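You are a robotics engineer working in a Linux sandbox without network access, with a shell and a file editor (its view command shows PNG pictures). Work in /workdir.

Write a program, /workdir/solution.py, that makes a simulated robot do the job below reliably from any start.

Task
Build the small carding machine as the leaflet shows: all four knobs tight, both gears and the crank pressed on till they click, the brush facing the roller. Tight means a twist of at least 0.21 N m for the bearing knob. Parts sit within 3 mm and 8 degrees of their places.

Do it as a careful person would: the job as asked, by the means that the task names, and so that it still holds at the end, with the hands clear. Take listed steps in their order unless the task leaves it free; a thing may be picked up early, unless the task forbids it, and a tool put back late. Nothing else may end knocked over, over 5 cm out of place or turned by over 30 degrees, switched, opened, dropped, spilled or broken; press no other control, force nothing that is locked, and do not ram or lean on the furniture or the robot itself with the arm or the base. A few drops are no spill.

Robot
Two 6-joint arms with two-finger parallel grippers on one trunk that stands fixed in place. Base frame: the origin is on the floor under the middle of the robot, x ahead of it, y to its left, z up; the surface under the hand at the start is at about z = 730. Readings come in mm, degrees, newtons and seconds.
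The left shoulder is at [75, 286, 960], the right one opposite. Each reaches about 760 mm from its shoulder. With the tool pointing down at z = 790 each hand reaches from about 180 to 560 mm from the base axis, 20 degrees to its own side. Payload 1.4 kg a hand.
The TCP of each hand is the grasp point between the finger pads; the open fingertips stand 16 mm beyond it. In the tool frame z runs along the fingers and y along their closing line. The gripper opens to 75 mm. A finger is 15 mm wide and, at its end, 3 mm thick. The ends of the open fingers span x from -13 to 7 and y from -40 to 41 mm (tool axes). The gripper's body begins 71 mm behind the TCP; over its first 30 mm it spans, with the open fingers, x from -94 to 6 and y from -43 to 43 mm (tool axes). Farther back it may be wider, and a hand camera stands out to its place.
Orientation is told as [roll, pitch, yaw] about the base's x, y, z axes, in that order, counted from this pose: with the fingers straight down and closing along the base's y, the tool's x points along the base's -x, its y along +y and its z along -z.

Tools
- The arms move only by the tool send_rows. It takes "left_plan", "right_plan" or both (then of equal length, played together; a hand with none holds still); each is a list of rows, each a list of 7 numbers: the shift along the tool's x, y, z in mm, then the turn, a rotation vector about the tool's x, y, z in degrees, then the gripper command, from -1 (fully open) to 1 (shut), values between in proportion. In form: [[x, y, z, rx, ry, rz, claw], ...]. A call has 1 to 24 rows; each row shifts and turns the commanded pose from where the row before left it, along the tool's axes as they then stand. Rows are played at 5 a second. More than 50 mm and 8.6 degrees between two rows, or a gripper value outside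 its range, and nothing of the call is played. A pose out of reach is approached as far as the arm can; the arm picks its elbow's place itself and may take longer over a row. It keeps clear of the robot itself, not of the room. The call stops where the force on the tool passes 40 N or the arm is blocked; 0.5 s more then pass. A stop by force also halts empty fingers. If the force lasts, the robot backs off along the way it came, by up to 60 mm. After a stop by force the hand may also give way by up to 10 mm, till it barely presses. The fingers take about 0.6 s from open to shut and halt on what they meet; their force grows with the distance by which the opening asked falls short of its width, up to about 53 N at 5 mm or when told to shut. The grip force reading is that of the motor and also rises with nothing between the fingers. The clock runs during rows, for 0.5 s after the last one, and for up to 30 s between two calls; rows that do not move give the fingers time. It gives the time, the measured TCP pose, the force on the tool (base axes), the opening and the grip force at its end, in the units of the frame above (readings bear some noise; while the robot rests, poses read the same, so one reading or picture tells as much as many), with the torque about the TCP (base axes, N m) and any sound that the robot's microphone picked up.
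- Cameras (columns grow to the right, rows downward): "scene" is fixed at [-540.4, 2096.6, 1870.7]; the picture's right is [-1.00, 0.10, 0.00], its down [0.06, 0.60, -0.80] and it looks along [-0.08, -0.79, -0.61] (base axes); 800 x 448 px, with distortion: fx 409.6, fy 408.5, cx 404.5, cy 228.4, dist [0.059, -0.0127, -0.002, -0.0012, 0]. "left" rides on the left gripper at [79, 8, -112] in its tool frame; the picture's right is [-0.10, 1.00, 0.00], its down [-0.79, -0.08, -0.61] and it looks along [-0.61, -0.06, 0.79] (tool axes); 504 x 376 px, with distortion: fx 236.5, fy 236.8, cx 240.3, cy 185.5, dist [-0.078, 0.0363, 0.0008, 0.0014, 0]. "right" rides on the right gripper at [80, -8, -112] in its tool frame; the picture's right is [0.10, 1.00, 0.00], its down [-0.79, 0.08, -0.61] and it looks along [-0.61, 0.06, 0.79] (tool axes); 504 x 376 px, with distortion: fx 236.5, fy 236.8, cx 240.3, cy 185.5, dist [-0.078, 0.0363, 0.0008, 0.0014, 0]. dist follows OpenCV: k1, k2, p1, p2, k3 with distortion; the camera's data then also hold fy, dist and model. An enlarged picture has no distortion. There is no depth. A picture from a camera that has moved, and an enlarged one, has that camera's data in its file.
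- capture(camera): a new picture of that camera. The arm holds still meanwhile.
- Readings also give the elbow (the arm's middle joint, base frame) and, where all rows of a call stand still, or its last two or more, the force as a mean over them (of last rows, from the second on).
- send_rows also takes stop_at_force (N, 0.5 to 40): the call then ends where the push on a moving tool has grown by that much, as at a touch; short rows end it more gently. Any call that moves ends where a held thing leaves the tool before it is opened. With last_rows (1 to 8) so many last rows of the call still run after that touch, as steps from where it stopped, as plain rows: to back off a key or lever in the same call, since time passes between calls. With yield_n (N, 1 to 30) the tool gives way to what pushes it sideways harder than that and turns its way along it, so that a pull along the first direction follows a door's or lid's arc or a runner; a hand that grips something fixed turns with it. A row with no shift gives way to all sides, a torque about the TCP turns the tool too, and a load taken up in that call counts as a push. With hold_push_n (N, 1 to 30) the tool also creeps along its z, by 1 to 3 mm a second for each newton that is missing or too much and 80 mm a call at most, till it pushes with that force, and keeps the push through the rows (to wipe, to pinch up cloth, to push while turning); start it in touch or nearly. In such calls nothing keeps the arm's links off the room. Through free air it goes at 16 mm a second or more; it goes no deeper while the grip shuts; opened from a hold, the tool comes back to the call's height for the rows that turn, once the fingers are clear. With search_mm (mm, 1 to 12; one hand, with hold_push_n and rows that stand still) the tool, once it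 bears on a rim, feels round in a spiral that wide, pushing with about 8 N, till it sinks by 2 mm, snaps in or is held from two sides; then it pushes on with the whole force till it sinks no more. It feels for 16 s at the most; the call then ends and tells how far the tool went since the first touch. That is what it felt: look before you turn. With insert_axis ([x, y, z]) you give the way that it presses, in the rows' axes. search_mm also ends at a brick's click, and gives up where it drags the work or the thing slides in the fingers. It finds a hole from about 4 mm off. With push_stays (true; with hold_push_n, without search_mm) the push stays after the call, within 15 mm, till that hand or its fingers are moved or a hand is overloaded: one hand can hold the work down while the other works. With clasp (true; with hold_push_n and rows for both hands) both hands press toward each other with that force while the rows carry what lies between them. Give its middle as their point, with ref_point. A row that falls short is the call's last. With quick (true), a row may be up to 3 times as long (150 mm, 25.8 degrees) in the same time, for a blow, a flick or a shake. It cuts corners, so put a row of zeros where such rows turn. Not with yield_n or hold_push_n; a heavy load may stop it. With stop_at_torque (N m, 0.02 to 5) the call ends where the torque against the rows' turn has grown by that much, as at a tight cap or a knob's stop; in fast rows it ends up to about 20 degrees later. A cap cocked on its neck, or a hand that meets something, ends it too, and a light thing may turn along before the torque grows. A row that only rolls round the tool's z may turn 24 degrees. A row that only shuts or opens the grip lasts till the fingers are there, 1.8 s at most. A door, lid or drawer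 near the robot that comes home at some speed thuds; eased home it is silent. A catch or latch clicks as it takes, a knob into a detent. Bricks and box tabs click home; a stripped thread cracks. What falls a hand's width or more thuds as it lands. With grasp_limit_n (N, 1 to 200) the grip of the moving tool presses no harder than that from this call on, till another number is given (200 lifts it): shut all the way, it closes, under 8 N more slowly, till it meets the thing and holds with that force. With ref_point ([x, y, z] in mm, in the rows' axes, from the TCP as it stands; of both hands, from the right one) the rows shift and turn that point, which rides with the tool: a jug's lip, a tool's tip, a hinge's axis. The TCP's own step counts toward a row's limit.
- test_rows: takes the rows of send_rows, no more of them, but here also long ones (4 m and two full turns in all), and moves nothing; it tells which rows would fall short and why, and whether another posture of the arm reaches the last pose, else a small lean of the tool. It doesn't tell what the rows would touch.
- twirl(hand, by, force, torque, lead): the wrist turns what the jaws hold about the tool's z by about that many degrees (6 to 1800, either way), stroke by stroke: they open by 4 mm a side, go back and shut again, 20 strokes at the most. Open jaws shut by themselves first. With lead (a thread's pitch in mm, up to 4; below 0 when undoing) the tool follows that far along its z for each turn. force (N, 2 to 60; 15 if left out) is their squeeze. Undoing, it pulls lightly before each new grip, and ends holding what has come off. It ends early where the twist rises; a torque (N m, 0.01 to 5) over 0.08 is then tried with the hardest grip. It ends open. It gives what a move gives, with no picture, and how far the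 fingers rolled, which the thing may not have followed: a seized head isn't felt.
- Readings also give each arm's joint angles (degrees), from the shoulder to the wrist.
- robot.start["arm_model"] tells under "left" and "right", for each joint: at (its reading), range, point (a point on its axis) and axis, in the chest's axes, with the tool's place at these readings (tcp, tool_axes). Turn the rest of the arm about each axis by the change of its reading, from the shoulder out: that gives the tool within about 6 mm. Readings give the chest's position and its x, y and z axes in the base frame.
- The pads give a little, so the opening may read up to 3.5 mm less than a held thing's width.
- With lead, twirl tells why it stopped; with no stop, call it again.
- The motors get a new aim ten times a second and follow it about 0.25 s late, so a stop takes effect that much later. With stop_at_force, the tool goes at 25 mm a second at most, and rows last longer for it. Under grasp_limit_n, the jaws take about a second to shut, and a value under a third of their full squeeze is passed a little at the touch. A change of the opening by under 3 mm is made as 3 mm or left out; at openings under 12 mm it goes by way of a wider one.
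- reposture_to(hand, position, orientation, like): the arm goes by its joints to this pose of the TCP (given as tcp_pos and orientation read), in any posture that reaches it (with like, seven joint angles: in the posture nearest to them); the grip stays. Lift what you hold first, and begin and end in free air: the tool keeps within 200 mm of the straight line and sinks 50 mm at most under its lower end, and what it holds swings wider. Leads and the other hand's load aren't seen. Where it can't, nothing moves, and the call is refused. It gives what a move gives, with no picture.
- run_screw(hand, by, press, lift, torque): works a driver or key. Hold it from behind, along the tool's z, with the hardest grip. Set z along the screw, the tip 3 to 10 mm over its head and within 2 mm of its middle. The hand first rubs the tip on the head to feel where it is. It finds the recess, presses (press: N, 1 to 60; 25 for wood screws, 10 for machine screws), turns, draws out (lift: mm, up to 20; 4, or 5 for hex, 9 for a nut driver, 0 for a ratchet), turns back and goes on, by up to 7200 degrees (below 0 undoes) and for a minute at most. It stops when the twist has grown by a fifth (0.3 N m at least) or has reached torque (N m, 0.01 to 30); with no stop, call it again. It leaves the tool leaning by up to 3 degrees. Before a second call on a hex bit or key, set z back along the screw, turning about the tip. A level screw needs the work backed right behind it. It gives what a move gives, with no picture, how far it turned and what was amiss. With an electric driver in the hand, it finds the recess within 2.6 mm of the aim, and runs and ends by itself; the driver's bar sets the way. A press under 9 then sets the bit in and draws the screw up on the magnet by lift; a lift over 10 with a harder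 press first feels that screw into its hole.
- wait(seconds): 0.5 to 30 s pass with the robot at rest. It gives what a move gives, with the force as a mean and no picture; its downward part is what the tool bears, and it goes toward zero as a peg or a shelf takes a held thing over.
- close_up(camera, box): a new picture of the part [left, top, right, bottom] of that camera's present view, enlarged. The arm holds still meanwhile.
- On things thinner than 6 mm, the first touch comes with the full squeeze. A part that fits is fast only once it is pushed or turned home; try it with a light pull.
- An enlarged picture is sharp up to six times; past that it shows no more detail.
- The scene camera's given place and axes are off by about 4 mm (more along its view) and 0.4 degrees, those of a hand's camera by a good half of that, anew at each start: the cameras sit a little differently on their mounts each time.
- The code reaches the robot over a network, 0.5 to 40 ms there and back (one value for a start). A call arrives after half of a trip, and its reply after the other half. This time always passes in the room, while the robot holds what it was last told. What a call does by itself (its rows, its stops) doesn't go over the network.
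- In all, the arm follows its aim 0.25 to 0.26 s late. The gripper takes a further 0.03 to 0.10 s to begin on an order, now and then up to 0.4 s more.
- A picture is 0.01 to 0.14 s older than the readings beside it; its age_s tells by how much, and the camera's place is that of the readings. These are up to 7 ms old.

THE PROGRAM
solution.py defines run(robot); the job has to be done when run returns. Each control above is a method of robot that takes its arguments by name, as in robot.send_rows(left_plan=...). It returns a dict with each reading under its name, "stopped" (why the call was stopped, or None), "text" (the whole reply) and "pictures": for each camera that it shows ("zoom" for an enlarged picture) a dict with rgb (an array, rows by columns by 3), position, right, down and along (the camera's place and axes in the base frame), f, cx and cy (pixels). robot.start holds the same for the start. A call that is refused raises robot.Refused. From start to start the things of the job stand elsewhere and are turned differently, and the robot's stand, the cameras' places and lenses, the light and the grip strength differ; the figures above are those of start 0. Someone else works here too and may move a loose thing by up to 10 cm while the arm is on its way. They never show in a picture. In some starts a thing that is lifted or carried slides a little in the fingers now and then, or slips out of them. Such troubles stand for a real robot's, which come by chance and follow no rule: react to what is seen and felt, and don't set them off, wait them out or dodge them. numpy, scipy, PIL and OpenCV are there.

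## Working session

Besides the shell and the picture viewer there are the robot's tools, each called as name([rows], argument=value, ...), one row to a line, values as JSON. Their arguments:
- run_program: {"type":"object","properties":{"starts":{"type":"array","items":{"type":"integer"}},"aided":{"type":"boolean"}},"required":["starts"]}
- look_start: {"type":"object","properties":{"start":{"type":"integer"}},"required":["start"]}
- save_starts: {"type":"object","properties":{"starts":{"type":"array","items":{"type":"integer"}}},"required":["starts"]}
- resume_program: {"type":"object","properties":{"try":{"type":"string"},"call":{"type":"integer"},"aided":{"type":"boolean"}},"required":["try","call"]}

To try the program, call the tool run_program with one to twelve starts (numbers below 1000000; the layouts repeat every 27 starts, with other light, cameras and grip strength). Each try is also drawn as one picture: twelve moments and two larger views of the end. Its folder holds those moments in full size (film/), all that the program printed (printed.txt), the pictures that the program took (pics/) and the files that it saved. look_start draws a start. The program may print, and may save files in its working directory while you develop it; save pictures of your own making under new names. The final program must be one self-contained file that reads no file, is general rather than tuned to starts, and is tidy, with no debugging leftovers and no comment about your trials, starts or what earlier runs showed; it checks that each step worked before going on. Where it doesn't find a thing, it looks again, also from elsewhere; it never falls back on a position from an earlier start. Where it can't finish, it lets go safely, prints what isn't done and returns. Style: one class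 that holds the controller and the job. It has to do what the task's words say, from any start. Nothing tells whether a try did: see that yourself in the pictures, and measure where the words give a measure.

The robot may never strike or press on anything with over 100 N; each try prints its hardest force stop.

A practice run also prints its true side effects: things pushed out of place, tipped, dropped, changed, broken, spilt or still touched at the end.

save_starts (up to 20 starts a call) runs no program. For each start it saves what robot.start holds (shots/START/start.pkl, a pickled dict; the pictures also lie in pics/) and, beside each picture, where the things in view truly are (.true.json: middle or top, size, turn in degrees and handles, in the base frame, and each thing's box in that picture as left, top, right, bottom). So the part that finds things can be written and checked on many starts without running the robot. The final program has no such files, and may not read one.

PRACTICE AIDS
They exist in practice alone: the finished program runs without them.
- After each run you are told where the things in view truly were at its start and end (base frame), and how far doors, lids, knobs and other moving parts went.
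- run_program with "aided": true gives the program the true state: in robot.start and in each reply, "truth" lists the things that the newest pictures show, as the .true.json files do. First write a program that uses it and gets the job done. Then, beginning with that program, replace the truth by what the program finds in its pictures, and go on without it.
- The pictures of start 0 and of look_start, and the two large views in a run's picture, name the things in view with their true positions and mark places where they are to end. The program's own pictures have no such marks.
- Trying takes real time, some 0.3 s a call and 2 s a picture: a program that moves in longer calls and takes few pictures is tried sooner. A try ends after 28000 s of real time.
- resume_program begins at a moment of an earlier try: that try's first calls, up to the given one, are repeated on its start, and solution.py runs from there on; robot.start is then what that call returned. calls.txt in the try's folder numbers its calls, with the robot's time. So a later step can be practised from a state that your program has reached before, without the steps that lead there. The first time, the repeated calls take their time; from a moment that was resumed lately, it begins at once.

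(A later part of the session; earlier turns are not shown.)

```bash
cd /workdir/dev/src; cat f_finding.py g_motion.py
```

```text
    # ------------------------------------------------------------ finding

    def surprise(self, view, without=()):
        """On a coarse raster: the depth of what is known, and how much better each stuff explains the colour."""
        tone = tones(cv2.resize(view.rgb, tuple(view.size // 4), interpolation=cv2.INTER_AREA))
        rows, columns = np.indices(tone.shape[:2])
        pixels = np.stack([columns, rows], -1).reshape(-1, 2) * 4 + 1.5
        camera = self.eye(view)
        rays = np.c_[(pixels - view.centre) / view.f, np.ones(len(pixels))] @ camera[:3, :3].T
        depth, expected = (v.reshape(rows.shape) for v in self.first_hits(camera[:3, 3], rays, without=without))
        likely = np.exp(-mismatch(tone[..., None, :], slice(None)) / 2) / STUFF_SPREAD.prod(2)
        likely = likely.transpose(2, 3, 0, 1)
        likely = likely + 0.1 * likely[:, ::-1] + 0.5 * likely[STUFF['any']].max(0) + 0.2
        known = [likely[k].max(0) * cv2.dilate(np.uint8(expected == k), np.ones((3, 3))) for k in np.unique(expected)]
        ratio = np.clip(np.log(likely / np.max(known, 0)), -3, 3) * self.in_view(view, pixels).reshape(rows.shape)
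        ratio = np.where(expected == STUFF['any'], np.minimum(ratio, 0), ratio)
        return SimpleNamespace(view=view, camera=camera, rays=rays, depth=depth, ratio=ratio)

    def colour_score(self, model, poses, maps):
        """How well a model's skin at each pose explains colours that nothing known explains; 1 is a full view."""
        skin, score = model.skin, np.zeros(len(poses))
        shaded = (poses[:, 2, :3] @ skin.normal.T < 0.6).astype(int)
        for m in maps:
            relative = inverse(m.camera) @ poses
            middle = carry(relative, [model.centre])[:, 0]
            reach = m.view.size / 2 + (m.view.f * length(model.extent) / np.maximum(middle[:, 2:], 1))
            near = np.flatnonzero((np.abs(self.project(m.view, middle) - m.view.size / 2) < reach).all(1))
            point = carry(relative[near], skin.point)
            cell = np.floor(self.project(m.view, point) / 4).astype(int)
            inside = ((cell >= 0) & (cell < m.view.size // 4)).all(-1) & (point[..., 2] > 20)
            column, row = np.moveaxis(cell * inside[..., None], -1, 0)
            facing = -(skin.normal @ np.swapaxes(relative[near, :3, :3], 1, 2) * unit(point)).sum(-1)
            shown = inside & (facing > 0) & (point[..., 2] < m.depth[row, column] + 8)
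            score[near] += (m.ratio[skin.stuff, shaded[near], row, column] * facing * shown) @ skin.area
        return score / (0.75 * skin.area.sum())

    def heights(self):
        """A function that sets poses down on the bare bench or, where piled, on whatever is known to lie there."""
        bench = self.where(self.bench)
        x, y = grid(np.arange(-260, 400, 5.0), np.arange(-640, 700, 5.0))
        top = carry(bench, [1e5 * Z])[0]
        depth = self.first_hits(top, carry(bench, np.c_[x, y, 0 * x]) - top)[0]
        bare = np.where((np.abs(x) < 165) & (np.abs(y) < 440), 0.0, -9)
        levels = np.stack([bare, np.clip((1 - depth) * 1e5, -9, 140)]).reshape(2, 132, -1)
        levels[1] = cv2.erode(levels[1], np.ones((2, 2)))

        def set_down(model, poses, piled):
            points = carry(inverse(bench) @ poses, model.hull[::len(model.hull) // 120 + 1])
            i, j = np.moveaxis(np.clip(np.rint((points[..., :2] + [260, 640]) / 5), 0, [131, 267]).astype(int), -1, 0)
            return shifted(poses, (levels[piled[:, None], i, j] - points[..., 2]).max(1)[:, None] * Z)
        return set_down

    def evolve(self, poses, tags, score, jitter, settle, apart):
        """Improve poses by random changes that shrink, keeping several distinct ones alive. Best first."""
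        for scale in (1, 1, 0.8, 0.6, 0.45, 0.3, 0.2, 0.12, 0):
            poses = settle(poses, tags)
            merit, kept = score(poses), []
            order = np.argsort(-merit)
            while len(order) and len(kept) < 12 + 40 * scale:
                kept.append(order[0])
                order = order[length(difference(poses[order[:1]], poses[order]) / apart) > 1.1 - 0.6 * scale]
            parents = np.r_[kept, self.random.choice(kept, int(500 * (scale > 0)))].astype(int)
            change = self.random.normal(size=(len(parents), 6)) * jitter * scale * (np.arange(len(parents)) >= len(kept))[:, None]
            poses, tags = nudged(poses[parents], change), tags[parents]
        return poses, merit[kept]

    def candidates(self, model, views, near=None):
        """Poses at which a thing that has come to rest might lie, by its colours, with their scores."""
        maps, set_down = [self.surprise(view) for view in views], self.heights()
        level = self.where(self.bench)[2, 3] + np.sort(model.extent)[0]
        common = np.bincount(model.skin.stuff, model.skin.area, len(STUFFS)) > 0.25 * model.skin.area.sum()
        seeds, weights = [], []
        for m in maps:
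            ahead = np.minimum((level - m.camera[2, 3]) / np.minimum(m.rays[:, 2], -1e-3), m.depth.ravel())
            seeds.append(m.camera[:3, 3] + ahead[:, None] * m.rays)
            weights.append(np.maximum(cv2.blur(m.ratio[common].max((0, 1)), (2, 2)).ravel(), 0) ** 2 * (ahead / m.view.f) ** 2)
        seeds, weights = np.concatenate(seeds), np.concatenate(weights)
        spot = carry(inverse(self.where(self.bench)), seeds)
        weights = weights * (np.abs(spot[:, 0] - 40) < 260) * (np.abs(spot[:, 1]) < 620)
        weights *= 1 if near is None else np.exp(-(length(seeds - near) / 150) ** 2)
        if not weights.any():
            return [], []
        count, hull = 4000, ConvexHull(model.hull)
        corners = model.hull[hull.simplices]
        area = length(np.cross(corners[:, 1] - corners[:, 0], corners[:, 2] - corners[:, 0]))
        down = hull.equations[self.random.choice(len(area), count, p=area / area.sum()), :3]
        R = spin(2, self.random.uniform(0, 360, count)) @ turning(
            unit(np.cross(down, -Z) + 1e-6 * X) * np.degrees(np.arccos(np.clip(-down[:, 2:], -1, 1))))
        R[::3] = Rotation.random(len(R[::3]), self.random).as_matrix()
        anchors = model.centre + 0.4 * model.extent * self.random.uniform(-1, 1, (count, 3))
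        places = seeds[self.random.choice(len(seeds), count, p=weights / weights.sum())]
        poses, centred = pose(places + (R @ (model.centre - anchors)[..., None])[..., 0], R), pose(-model.centre)
        size = length(model.extent)
        tilt, yaw = np.minimum(12, 300 / size), np.minimum(25, 700 / size)
        found, merit = self.evolve(
            poses, (self.random.uniform(size=count) < 0.25).astype(int),
            lambda T: self.colour_score(model, T @ centred, maps) - 0.004 * (T[:, 2, 3] - level),
            np.array([3 + size / 12] * 3 + [tilt, tilt, yaw]),
            lambda T, piled: set_down(model, T @ centred, piled) @ inverse(centred), np.array([8 + size / 6] * 3 + [70] * 3))
        return found @ centred, merit

    def try_pose(self, thing, T, views, doubt):
        """Fit a thing to views from a guess. Gives the evidence for it, its support and the state reached."""
        before = self.snapshot()
        self.believe(thing, thing.parent, inverse(self.where(thing.parent)) @ T, doubt)
        thing.support = thing.evidence = 0.0
        self.match(views, [thing])
        trial = SimpleNamespace(evidence=thing.evidence, support=thing.support, pose=self.where(thing), state=self.snapshot())
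        self.restore(before)
        return trial

    def best_guise(self, thing, trial, views):
        """The best of a fit and of the fits of the thing's other guises at the same place."""
        centre = pose(thing.model.centre)
        others = [self.try_pose(thing, trial.pose @ centre @ pose(R=R) @ inverse(centre), views, [1.5, 1.5, 1, 3, 3, 1])
                  for R in thing.model.guises[1:]]
        return max([trial] + others, key=lambda t: t.evidence)

    def find(self, thing, views, near=None):
        """Search kept views for a thing that lies loose somewhere."""
        model, tried, trials = thing.model, [], []
        thing.lost, thing.parent = True, self.bench
        poses, scores = self.candidates(model, views, near)
        size = length(model.extent)
        for T, score in zip(poses, scores):
            if score < max(0.15, 0.5 * scores[0]) or len(tried) == 4:
                break
            if all(distance(model, carry(inverse(other) @ T, model.hull)).max() > 7 for other in tried):
                tried.append(T)
                trial = self.try_pose(thing, T, views, [4, 4, 1.5, 7, 7, min(10, 400 / size)])
                trial.evidence += 5 * score
                trial.score = score
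                trials += [trial] if trial.support > 0.42 else []
        thing.lost = not trials
        self.trials = trials
        if trials:
            best = max(trials, key=lambda t: t.evidence)
            best.evidence -= 5 * best.score
            best = self.best_guise(thing, best, views)
            self.restore(best.state)
            self.loosen(thing, [1, 1, 0.5, 1, 1, 0.5])
            thing.support = best.support
        return not thing.lost

    def find_bench(self, views):
        """Find the board by its colours, then let its edges and those of the things on it set the arms right."""
        self.bench = self.add_thing('bench', None, np.eye(4), [25, 30, 3, 0.1, 0.1, 3])
        self.frame = self.add_thing('frame', self.bench, FRAME_HOME, [1, 1, 0.1, 0.05, 0.05, 0.3])
        for kind, place in HOLDERS:
            self.add_thing(kind, self.bench, pose(place), [0.7, 0.7, 0.3, 1, 1, 1])
        maps = [self.surprise(view, without=self.things) for view in views]
        marks = [(MODELS['bench'], np.eye(4), 4)] + [(t.model, t.local, 1) for t in (self.frame, self.named('large gear')[0])]
        x, y, yaw = grid(np.arange(300, 720, 40), np.arange(-320, 400, 40), np.arange(-24, 25, 8))
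        poses, _ = self.evolve(pose(np.c_[x, y, 0 * x + BOARD_HEIGHT], spin(2, yaw)), 0 * x,
                               lambda T: sum(share * self.colour_score(m, T @ local, maps) for m, local, share in marks),
                               np.array([20, 20, 0, 0, 0, 3]), lambda T, _: T, np.array([40] * 3 + [8] * 3))
        start = self.snapshot()
        for T in poses:
            self.restore(start)
            self.bench.local = T
            if all(self.match([view], self.things)[0] > 0.45 for view in views):
                return True
        return False

    def named(self, kind):
        return [thing for thing in self.things if thing.kind == kind]

    # ------------------------------------------------------------ keeping clear

    def arm_shape(self, hand, q, opening=None, bulk_only=False):
        """Centres (..., n, 3) and radii of spheres that fill an arm and its hand."""
        spheres = HAND_SPHERES[HAND_SPHERES[:, 2] < -90] if bulk_only else HAND_SPHERES
        opening = self.opening(hand) if opening is None else opening
        local = spheres[:, :3] + np.multiply.outer(opening, spheres[:, 4:] * Y / 2)
        links, radii = arm_spheres(hand, q)
        centres = np.concatenate([carry(self.tool_at(hand, q), local), carry(self.base_error(hand), links)], -2)
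        return centres, np.r_[spheres[:, 3], radii]

    def gaps(self, centres, radii, without=(), beyond=30.0):
        """The least distance from each set of spheres (m, n, 3) to the things on the bench."""
        points, radii = centres.reshape(-1, 3), np.broadcast_to(radii, centres.shape[:-1]).ravel()
        gap = np.full(len(points), beyond)
        for thing in self.things:
            if thing.lost or any(thing is t for t in without):
                continue
            model = thing.model
            local = carry(inverse(self.where(thing)), points)
            near = (np.abs(local - model.centre) - model.extent).max(1) < radii + beyond
            for size in (radii <= 13, radii > 13):
                chosen = np.flatnonzero(near & size)
                if len(chosen):
                    found = distance(model, local[chosen], beyond + radii[chosen].max()) - radii[chosen]
                    gap[chosen] = np.minimum(gap[chosen], found)
        return gap.reshape(centres.shape[:-1]).min(-1)

    def arms_gap(self, centres, radii, other_centres, other_radii):
        """The least distance from each set of spheres (m, n, 3) to one other set."""
        gap = np.full(len(centres), np.inf)
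        for centre, radius in zip(other_centres, other_radii):
            gap = np.minimum(gap, (length(centres - centre) - radii).min(-1) - radius)
        return gap

    def clearance(self, hand, q, opening=None, without=(), with_load=False, mind_other=False, beyond=30.0):
        """The room left round an arm at each of the joint angles q (m, 6)."""
        load = self.arms[hand].load
        centres, radii = self.arm_shape(hand, q, opening)
        count = len(HAND_SPHERES) + 3
        trunk = distance(TRUNK, centres[:, count - 26:count].reshape(-1, 3)).reshape(len(q), -1)
        gap = (trunk - radii[count - 26:count]).min(1)
        upper_arm = length(centres[:, count - 14:count - 3, None] - centres[:, None, -3:])
        gap = np.minimum(gap, (upper_arm - radii[count - 14:count - 3, None] - radii[-3:]).min((1, 2)))
        if load and with_load:
            centres = np.concatenate([centres, carry(self.tool_at(hand, q) @ load.local, load.model.hull)], 1)
            radii = np.pad(radii, (0, len(load.model.hull)))
        skipped = [*without, load] + ([] if mind_other else [self.arms[OTHER[hand]].load])
        gap = np.minimum(gap, self.gaps(centres, radii, skipped, beyond))
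        if mind_other:
            other = self.arm_shape(OTHER[hand], self.joints(OTHER[hand]))
            near = (length(other[0][:, None] - centres.reshape(-1, 3)[::7]).min(1) < 170) & (other[1] > 4)
            gap = np.minimum(gap, self.arms_gap(centres, radii, other[0][near], other[1][near]) - 10)
        return gap

    def route(self, hand, goal, margin=22.0):
        """Joint angles to pass on the way to goal, such that arm and load keep clear of everything."""
        start = self.joints(hand)
        ends = forward(hand, [start, goal])[0]
        end_gaps = self.clearance(hand, np.array([start, goal]), with_load=True, mind_other=True)
        stops = [start, goal, self.rest_joints(hand)]
        for T, rise, back in itertools.product(ends, (35, 80, 140, 210), (0, 0.6)):
            inward = unit((SHOULDER * [1, SIDE[hand], 1] - T[:3, 3]) * [1, 1, 0])
            q, room = backward(hand, shifted(T, rise * (Z + back * inward)))
            stops += [q] if room > 2 else []
        for T, back in itertools.product(ends, (40, 90)):
            q, room = backward(hand, T @ pose(-back * Z))
            stops += [q] if room > 2 else []
        for share in self.random.uniform(size=20):
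            q = start + share * (goal - start) + self.random.normal(size=6) * 18 - [0, 20, 0, 0, 0, 0]
            stops += [q] if backward(hand, forward(hand, q)[0])[1] > 10 and q[2] > 25 else []
        stops = np.array(stops)
        roomy = self.clearance(hand, stops, with_load=True, mind_other=True) > margin
        vias = [k for k in range(2, len(stops)) if roomy[k]]
        cost = length((stops[:, None] - stops) * [1.5, 1.5, 1.2, 0.8, 0.8, 0.5]) + 8
        ways = [(0, *via, 1) for count in (0, 1, 2) for via in itertools.permutations(vias, count)]
        ways += [(0, a, 2, b, 1) for a, b in itertools.permutations(vias[1:], 2) if roomy[2]]
        ways.sort(key=lambda way: cost[way[:-1], way[1:]].sum())
        free = {}

        def passable(a, b):
            if (a, b) not in free:
                q = np.linspace(stops[a], stops[b], int(cost[a, b] / 2.5) + 2)
                tools = forward(hand, q)[0]
                need = np.full(len(q), margin)
                for end, gap in zip(ends, end_gaps):
                    need = np.minimum(need, gap - 1 + 0.15 * length(tools[:, :3, 3] - end[:3, 3]))
                free[a, b] = (self.clearance(hand, q, with_load=True, mind_other=True, beyond=margin + 1) > need).all()
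            return free[a, b]

        for way in ways:
            legs = list(zip(way, way[1:]))
            if len(free) < 150 and all(free.get(leg, True) for leg in legs) and all(passable(*leg) for leg in legs):
                return stops[list(way)]
        raise Trouble(f'no clear way for the {hand} arm')

    @staticmethod
    def rest_joints(hand):
        return backward(hand, pose([270, SIDE[hand] * 320, 1010], spin(1, -15) @ DOWN))[0]

    # ------------------------------------------------------------ moving

    def as_read(self, hand, q):
        """The joint readings at which the arm truly stands at q."""
        return q - self.joint_error(hand, q - self.joint_error(hand, q))

    def play(self, hand, aims, **options):
        """Command a run of poses. Gives False where the robot ended it early."""
        arm = self.arms[hand]
        for first in range(0, len(aims), 24):
            chunk = np.asarray(aims[first:first + 24])
            steps = inverse(np.concatenate([[arm.aim], chunk[:-1]])) @ chunk
            rows = np.c_[steps[:, :3, 3], Rotation.from_matrix(steps[:, :3, :3]).as_rotvec(degrees=True),
                         np.full(len(steps), arm.claw)]
            self.take_reading(self.robot.send_rows(**{hand + '_plan': rows.tolist()}, **options))
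            arm.aim = chunk[-1]
            if self.reading['stopped'] or 'out of reach' in self.reading['text']:
                arm.aim = self.read_pose(hand)
                return False
        return True

    def follow(self, hand, stops, pace=1.0):
        """Go through true joint angles in straight joint moves, easing in and out."""
        stops = [backward(hand, self.arms[hand].aim)[0]] + [self.as_read(hand, q) for q in stops]
        q = np.concatenate([np.linspace(a, b, 40, endpoint=False) for a, b in zip(stops, stops[1:])] + [stops[-1:]])
        tools = forward(hand, q)[0]
        steps = difference(tools[:-1], tools[1:])
        effort = np.maximum.reduce([length(steps[:, :3]) / 36, length(steps[:, 3:]) / 7.5,
                                    np.abs(np.diff(q, axis=0)).max(1) / 8]) / pace
        done = np.r_[0, np.cumsum(effort + 1e-9)]
        speeds = np.ones(int(done[-1]) + 3)
        speeds[[0, -2, -1]] = 0.5, 0.5, 0.2
        marks = np.cumsum(speeds) / speeds.sum() * done[-1]
        return self.play(hand, forward(hand, np.array([np.interp(marks, done, joint) for joint in q.T]).T)[0])

    def travel(self, hand, goal):
        if not self.follow(hand, self.route(hand, goal)[1:]):
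            raise Trouble(f'the {hand} arm was stopped on its way')

    def snap(self, hand, points=None, least=90):
        """A view from a hand's camera, enlarged to just hold the given points."""
        lens = self.arms[hand].lens
        size = np.array(lens['rgb'].shape[1::-1])
        low, high = np.zeros(2), size
        if points is not None:
            seen = carry(inverse(self.camera(hand)), points)
            pixels = lens['f'] * seen[:, :2] / np.maximum(seen[:, 2:], 20) + [lens['cx'], lens['cy']]
            pixels = np.clip(pixels, 0, size)
            half = size / 2 * np.clip(((np.ptp(pixels, axis=0) + 24) / size).max(), least / size[0], 1)
            middle = np.clip((pixels.min(0) + pixels.max(0)) / 2, half, size - half)
            low, high = middle - half, middle + half
        picture = self.robot.close_up(camera=hand, box=[int(round(v)) for v in (*low, *high)])['pictures']['zoom']
        if self.bench is None:
            self.balance(hand, picture)
        return self.prepare_view(hand, picture)

    def viewpoints(self, hand, points, ranges, through=(), unlike=()):
        """Joint angles from which the hand's camera sees the points, the best first.

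        The things in through hide nothing; lines of sight like those in unlike are avoided.
        """
        arm, target = self.arms[hand], points.mean(0)
        away, bearing, slant, roll = grid(ranges, np.arange(0, 360, 20), (12, 27, 42, 57, 72), (-60, -30, 0, 30, 60))
        R = spin(2, bearing) @ spin(1, -slant) @ DOWN @ spin(2, roll) @ spin(1, 17)
        sight = R @ spin(1, -17) @ Z
        q, room = self.joints_for(hand, pose(target - away[:, None] * sight - R @ arm.mount[:3, 3], R))
        cameras = self.tool_at(hand, q) @ arm.mount
        seen = carry(inverse(cameras), points)
        across, down = seen[..., 0] / seen[..., 2], seen[..., 1] / seen[..., 2]
        framed = (np.abs(across) < 1) & (down > -0.77) & (down < -0.12)
        cost = away / 250 + slant / 90 + length(q - self.joints(hand)) / 120
        for earlier in unlike:
            cost += 2 * np.exp(-(length(sight - earlier) / 0.5) ** 2)
        chosen = np.flatnonzero((room > 20) & (cameras[:, 0, 3] > 150))
        chosen = chosen[np.argsort((cost - 4 * framed.mean(1))[chosen])[:150]]
        if len(chosen):
            chosen = chosen[self.clearance(hand, q[chosen], with_load=True, mind_other=True) > 25][:50]
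        centres, radii = self.arm_shape(OTHER[hand], self.joints(OTHER[hand]))
        for k in chosen:
            origin = cameras[k, :3, 3]
            rays = points - origin
            along = np.clip((centres - origin) @ rays.T / (rays ** 2).sum(1), 0, 1)
            free = (length(origin + along[..., None] * rays - centres[:, None]) > radii[:, None]).all(0)
            free &= self.first_hits(origin, rays, without=through)[0] > 1 - 3 / length(rays)
            cost[k] -= 5 * (framed[k] & free).mean()
        return q[chosen[np.argsort(cost[chosen])]]

    def look_at(self, hand, points, ranges, through=(), unlike=()):
        """Bring a hand's camera to a good place and take in a view of the points."""
        for q in self.viewpoints(hand, points, ranges, through, unlike)[:6]:
            try:
                self.travel(hand, q)
            except Trouble:
                continue
            view = self.snap(hand, points)
            self.absorb([view])
            view.sight = unit(points.mean(0) - self.camera(hand)[:3, 3])
            return self.keep(view)
        raise Trouble(f'the {hand} camera has no place to look from')
```

```bash
cd /workdir; cat solution.py; cat dev/dbg.py dev/ed.py dev/build.py dev/t3.py dev/truth.py
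```

```text
import sys;sys.path.insert(0,'/workdir/dev')
from dbg import *
def run(robot):
    b=CardingMachineBuilder(robot)
    ok=b.find_bench([b.snap(h) for h in SIDE])
    assert ok
    for h in SIDE: b.travel(h,b.rest_joints(h))
    views=[];ims=[]
    for h in SIDE:
      seen={}
      for rnd in (0,1):
        for x,y in [(-90,130),(130,130),(130,390),(-90,390)]:
            gx,gy=grid([-115,-40,40,115],[-135,-45,45,135]);pts=carry(b.where(b.bench),np.c_[x+gx,SIDE[h]*y+gy,0*gx+10])
            v=b.look_at(h,pts,(330,400,480),unlike=[seen[x,y]] if rnd else []);seen[x,y]=v.sight;v.round=rnd
            ims.append(overlay(b,v));views.append(v)
      b.travel(h,b.rest_joints(h))
    for v in views: v.blurred={};v.rgb=np.clip(v.rgb/b.arms[v.hand].gain+.5,0,255).astype(np.uint8)
    save(b,'survey.pkl',views=views);sheet(ims,4,'s.png',rot=False)
import sys,pickle,time,os,types
sys.path.insert(0,'/workdir/dev')
import job
from job import *
from sheet import sheet
np.set_printoptions(precision=2,suppress=True,linewidth=170)
def overlay(b,view,things=None,z=1,text=''):
    im=cv2.resize(np.clip(view.rgb,0,255).astype(np.uint8)[...,::-1],None,fx=z,fy=z)
    cs,_=cv2.findContours(cv2.resize(view.covered,None,fx=z,fy=z),cv2.RETR_LIST,cv2.CHAIN_APPROX_NONE);cv2.drawContours(im,cs,-1,(120,0,120),1)
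    for t in things or [t for t in b.things if not t.lost]:
        l=b.outline(view,t,3/z)
        if l is None: continue
        lk,pl=b.edge_profiles(view,l,.5);hit=(lk*(np.abs(pl)<1.5)).max(1)
        for u,h in zip(l.pixel,hit):
            im[int((u[1]+.5)*z),int((u[0]+.5)*z)]=(255,255,0) if h>.25 else (255,0,255)
    im=np.ascontiguousarray(im[::-1,::-1]);cv2.putText(im,text,(4,im.shape[0]-6),0,.45,(0,255,255),1)
    return im
def save(b,f,**extra):
    r=b.robot;b.robot=None;ms=[t.model for t in b.things]
    for t in b.things: t.model=None
    d={k:v for k,v in b.__dict__.items() if not callable(v)};d['reading']={k:v for k,v in b.reading.items() if k!='pictures'}
    pickle.dump((d,extra),open(f,'wb'));b.robot=r
    for t,m in zip(b.things,ms): t.model=m
def load(f,robot=None,cls=None):
    d,extra=pickle.load(open(f,'rb'));b=object.__new__(cls or CardingMachineBuilder);b.__dict__.update(d);b.robot=robot
    for t in b.things: t.model=MODELS[t.kind]
    return b,types.SimpleNamespace(**extra)
def edit(f,*pairs):
    f='/workdir/dev/src/'+f;s=open(f).read()
    for a,b in pairs:
        assert s.count(a)==1,(s.count(a),a)
        s=s.replace(a,b)
    open(f,'w').write(s)
def method(f,name,text):
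    """replace a method (or function) by text"""
    import re
    f='/workdir/dev/src/'+f;s=open(f).read()
    m=re.search(r'^( *)(@staticmethod\n *)?def '+name+r'\(',s,re.M);ind=m.group(1)
    e=re.search(r'^(?: {0,%d})(def |@|# -|class |[A-Z_]+ =)'%len(ind),s[m.end():],re.M)
    end=m.end()+e.start() if e else len(s)
    open(f,'w').write(s[:m.start()]+(text.strip('\n')+('\n\n' if ind else '\n\n\n') if text else '')+s[end:])
import glob,os
src=''.join(open(f).read() for f in sorted(glob.glob('/workdir/dev/src/*.py')))
open('/workdir/dev/job.py','w').write(src)
from dbg import *
from truth import offset,things
import glob
NAME={'block':'bearing block','cap':'bearing cap','chute':'feed chute','knob':'bearing knob','brush':'packer brush'}
def do(s,rounds=(0,),show=False):
    f=glob.glob(f'/workdir/runs/01[789]_start{s}/survey.pkl')
    if not f: return
    b,x=load(f[0]);b.bench.local
    vs=[v for v in x.views if v.round in rounds]
    for v in x.views: v.rgb=(v.rgb*b.arms[v.hand].gain).astype(np.float32)
    for v in x.views:
        cam=b.eye(v)
        if cam[0,3]<150:
            r,c=np.mgrid[:376,:504];rays=np.stack([(c-v.centre[0])/v.f,(r-v.centre[1])/v.f,0*c+1],-1)@cam[:3,:3].T
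            v.covered|=(cam[0,3]+rays[...,0]*(900-cam[2,3])/np.minimum(rays[...,2],-.01)<150)
    tr=things(s);o=offset(s)+[540,-30,739];out=f'{s:2d}';t0=time.time()
    for k in ['chute','brush','block','block','cap','cap']+['knob']*4:
        t=b.add_thing(k,b.bench,np.eye(4),[1]*6);ok=b.find(t,vs)
        if not ok: out+=f' | {k} NONE';continue
        c=carry(t.local,[t.model.centre])[0];tilt=np.degrees(np.arccos(t.local[2,2]))
        m=min([q for q in tr if q['name']==NAME[k]],key=lambda q:length(q['centre']-o-c));e=length(m['centre']-o-c)
        bad=(e>4 or abs(tilt-m.get('tilt',0))>6) and not(k=='knob' and e>40 and t.support>.55)
        out+=f' | {k[:2]} {t.support:.2f}'+(f' !!e{e:.0f} t{tilt:.0f}/{m.get("tilt",0):.0f}' if bad else '')
    print(out,'%.0fs'%(time.time()-t0),flush=True)
    if show: sheet([overlay(b,v,b.things[12:]) for v in vs],4,rot=False)
    save(b,f'/workdir/dev/st/found{s}.pkl',views=x.views if False else None)
    return b,x.views
if __name__=='__main__':
    os.makedirs('st',exist_ok=True)
    a=eval(sys.argv[1])
    for s in a: do(s,eval(sys.argv[2]),len(a)==1)
import json,pickle,numpy as np
def things(s):
    seen={}
    for c in ['scene','left','right']:
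        for t in json.load(open(f'/workdir/shots/{s}/pics/000_{c}.true.json'))['things']:
            seen[(t['name'],tuple(t['centre']))]=t
    return [seen[k] for k in sorted(seen)]
def offset(s):
    p=[t for t in things(s) if t['name']=='batt pick'][0]['centre'];return np.array([p[0]-485,p[1]+25,0])
if __name__=='__main__':
  for s in range(29):
    o=offset(s);T=things(s)
    f=lambda n:' '.join('(%d %d %d|%d %d)'%(t['centre'][0]-o[0],t['centre'][1]-o[1],t['centre'][2],t['yaw'],t['tilt']) for t in T if t['name']==n)
    print(s,'%d,%d'%tuple(o[:2]),'B',f('bearing block'),'C',f('bearing cap'),'ch',f('feed chute'),'br',f('packer brush'),'K',f('bearing knob').replace('|',' ').replace(' 0)',')'))
```

```bash
cd /workdir; ls pics | head -50; ls start0/pics; ls runs/019_start22 runs/019_start22/* | head -50; python3 dev/truth.py
```

```text
leaf.png
s0.png
s1.png
s2.png
s3.png
s4.png
s5.png
sheet.png
sheet2.png
000_left.json
000_left.png
000_right.json
000_right.png
000_scene.json
000_scene.png
runs/019_start22/calls.txt
runs/019_start22/film.png
runs/019_start22/printed.txt
runs/019_start22/s.png
runs/019_start22/solution.py
runs/019_start22/survey.pkl

runs/019_start22:
calls.txt
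film
film.png
pics
printed.txt
s.png
solution.py
survey.pkl

runs/019_start22/film:
00_0s.png
01_7s.png
02_12s.png
03_12s.png
04_20s.png
05_28s.png
06_34s.png
07_40s.png
08_47s.png
09_47s.png
10_52s.png
11_55s.png

runs/019_start22/pics:
000_left.json
000_left.png
000_right.json
000_right.png
000_scene.json
000_scene.png
001_zoom.json
001_zoom.png
002_zoom.json
002_zoom.png
007_zoom.json
007_zoom.png
010_zoom.json
010_zoom.png
012_zoom.json
012_zoom.png
014_zoom.json
014_zoom.png
0 0,0 B (606 329 747|-8 0) (620 430 739|0 90) C (502 -372 746|3 0) (505 -477 744|173 18) ch (385 249 749|-92 0) br (459 21 766|46 140) K (360 92 746 125) (364 -141 746 175) (512 207 755 -162)
1 -150,150 B (534 409 747|-2 0) (545 328 747|0 0) C (545 -436 746|0 0) (545 -388 746|0 0) ch (511 29 749|0 0) br (482 -104 756|37 53) K (401 242 755 120) (402 173 755 139) (545 95 755 -97)
2 0,0 B (458 424 739|-3 90) (545 328 747|0 0) C (476 -496 739|-4 90) (633 -417 746|1 0) ch (499 89 749|73 0) br (441 -130 768|-137 128) K (367 150 746 -74) (386 38 755 87) (419 225 755 32)
3 -150,50 B (521 436 738|0 0) (666 342 747|7 0) C (545 -388 746|0 0) (555 -478 744|-170 14) ch (485 75 749|-90 0) br (512 -83 758|78 90) K (377 57 755 -114) (410 226 755 -180) (546 3 755 8)
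4 -150,0 B (460 319 747|-2 0) (480 387 747|-178 0) C (545 -388 746|0 0) (576 -481 745|22 8) ch (505 60 749|16 0) br (537 -256 766|-118 140) K (365 193 746 -34) (400 2 755 28) (549 -14 755 -101)
5 -50,100 B (395 310 747|93 0) (512 409 747|-125 0) C (545 -388 746|0 0) (609 -423 746|179 0) ch (485 75 749|-90 0) br (541 -60 758|6 90) K (404 -10 755 149) (412 103 755 -139) (546 -198 755 155)
6 -100,150 B (486 403 747|7 0) (545 328 747|0 0) C (479 -465 746|-100 0) (669 -387 746|175 0) ch (485 75 749|-90 0) br (534 -126 763|48 90) K (389 279 755 4) (428 17 755 -178) (435 206 755 46)
7 -150,50 B (533 421 744|175 18) (545 328 747|0 0) C (492 -362 746|171 0) (545 -436 746|0 0) ch (413 222 749|-86 0) br (549 -76 758|174 71) K (472 -123 755 -32) (530 -179 755 -19) (538 71 755 13)
8 0,0 B (545 328 747|0 0) (625 401 747|-160 0) C (545 -436 746|0 0) (545 -388 746|0 0) ch (485 75 749|-90 0) br (543 -115 758|14 90) K (379 171 755 145) (428 244 755 -142) (513 273 755 83)
9 -150,50 B (544 417 746|22 9) (545 328 747|0 0) C (545 -388 746|0 0) (609 -429 746|-175 0) ch (485 75 749|-90 0) br (517 -189 756|16 53) K (383 132 755 117) (392 184 755 -116) (520 -75 755 -81)
10 -150,0 B (545 328 747|0 0) (613 397 747|-167 0) C (545 -388 746|0 0) (551 -478 745|-166 12) ch (444 83 749|-137 0) br (540 -102 758|-2 90) K (365 200 746 84) (415 191 755 81) (550 -154 755 178)
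11 -150,0 B (545 328 747|0 0) (545 376 747|0 0) C (545 -388 746|0 0) (568 -428 746|-4 0) ch (485 75 749|-90 0) br (486 -145 773|89 16) K (367 115 746 -77) (415 251 755 -97) (514 188 755 150)
12 -100,150 B (545 328 747|0 0) (545 376 747|0 0) C (545 -388 746|0 0) (589 -487 744|-28 6) ch (403 62 749|-44 0) br (489 -84 763|140 90) K (380 277 755 -65) (433 290 755 15) (549 127 755 -39)
13 -50,100 B (545 328 747|0 0) (545 376 747|0 0) C (584 -362 746|5 0) (594 -447 746|1 0) ch (485 75 749|-90 0) br (499 -94 763|126 90) K (429 196 755 -139) (524 -263 755 177) (548 -193 755 91)
14 -100,150 B (545 328 747|0 0) (599 420 746|158 8) C (471 -442 746|-3 0) (654 -371 746|-3 0) ch (452 92 749|149 0) br (537 -167 766|88 140) K (405 274 755 24) (462 -84 755 104) (553 -114 755 5)
15 -100,0 B (545 328 747|0 0) (545 376 747|0 0) C (545 -388 746|0 0) (580 -490 739|2 90) ch (485 75 749|-90 0) br (437 -40 756|178 53) K (376 243 755 -128) (404 150 755 -156) (545 -169 755 157)
16 -150,0 B (521 424 744|-171 13) (545 328 747|0 0) C (545 -436 746|0 0) (545 -388 746|0 0) ch (485 75 749|-90 0) br (536 -120 758|70 90) K (364 180 746 -106) (397 274 755 -115) (560 -70 752 -17 90)
17 -100,150 B (545 376 747|0 0) (634 433 739|176 90) C (539 -360 746|-5 0) (594 -484 739|0 90) ch (514 70 749|-52 0) br (521 -193 756|-53 53) K (406 30 755 42) (473 -83 755 88) (549 -43 755 -148)
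18 50,150 B (497 385 747|179 0) (545 328 747|0 0) C (501 -483 744|12 11) (545 -388 746|0 0) ch (477 103 749|17 0) br (436 -73 758|-31 90) K (363 68 746 19) (398 222 755 -30) (512 -105 752 61 90)
19 -50,200 B (545 328 747|0 0) (636 371 747|2 0) C (545 -388 746|0 0) (627 -450 746|170 0) ch (485 75 749|-90 0) br (486 -97 756|86 53) K (433 258 755 -79) (524 -226 755 45) (525 -20 755 -10)
20 0,50 B (545 328 747|0 0) (614 408 747|13 0) C (545 -388 746|0 0) (622 -489 739|180 90) ch (485 75 749|-90 0) br (526 -182 766|-84 140) K (366 117 746 103) (412 199 755 38) (547 30 755 72)
21 -100,150 B (545 328 747|0 0) (577 369 747|-178 0) C (545 -436 746|0 0) (545 -388 746|0 0) ch (501 109 749|-1 0) br (478 -127 777|-18 0) K (363 -193 746 178) (393 237 755 -11) (534 -220 755 -58)
22 -150,50 B (524 424 744|171 13) (545 328 747|0 0) C (545 -436 746|0 0) (545 -388 746|0 0) ch (464 95 749|-2 0) br (485 -143 777|-90 0) K (360 -179 746 163) (414 196 755 -121) (503 -73 755 92)
23 -150,0 B (545 328 747|0 0) (584 420 746|-159 9) C (485 -447 746|170 0) (545 -388 746|0 0) ch (485 75 749|-90 0) br (508 -194 767|-20 81) K (359 202 746 -54) (420 220 755 -74) (533 -229 755 157)
24 -50,50 B (545 328 747|0 0) (545 376 747|0 0) C (545 -436 746|0 0) (616 -363 746|-174 0) ch (485 75 749|-90 0) br (535 -105 756|-121 53) K (387 180 755 -22) (399 87 755 -2) (540 -63 755 40)
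25 -150,100 B (465 405 747|177 0) (545 328 747|0 0) C (545 -436 746|0 0) (545 -388 746|0 0) ch (402 -45 749|13 0) br (485 -143 777|-90 0) K (536 26 755 -133) (542 -103 755 -4) (548 -203 755 107)
26 -150,150 B (543 428 738|-3 0) (628 329 747|1 0) C (465 -474 746|86 4) (629 -473 745|-168 15) ch (505 58 749|-10 0) br (538 -65 766|20 140) K (366 23 746 31) (377 -48 755 96) (549 -122 755 -43)
27 0,0 B (606 329 747|-7 0) (620 430 739|0 90) C (502 -372 746|3 0) (505 -477 744|173 18) ch (385 249 749|-92 0) br (459 21 766|46 140) K (360 92 746 125) (364 -141 746 175) (512 207 755 -162)
28 -150,150 B (534 409 747|-2 0) (545 328 747|0 0) C (545 -436 746|0 0) (545 -388 746|0 0) ch (511 29 749|0 0) br (482 -104 756|37 53) K (401 242 755 120) (402 173 755 139) (545 95 755 -97)
```

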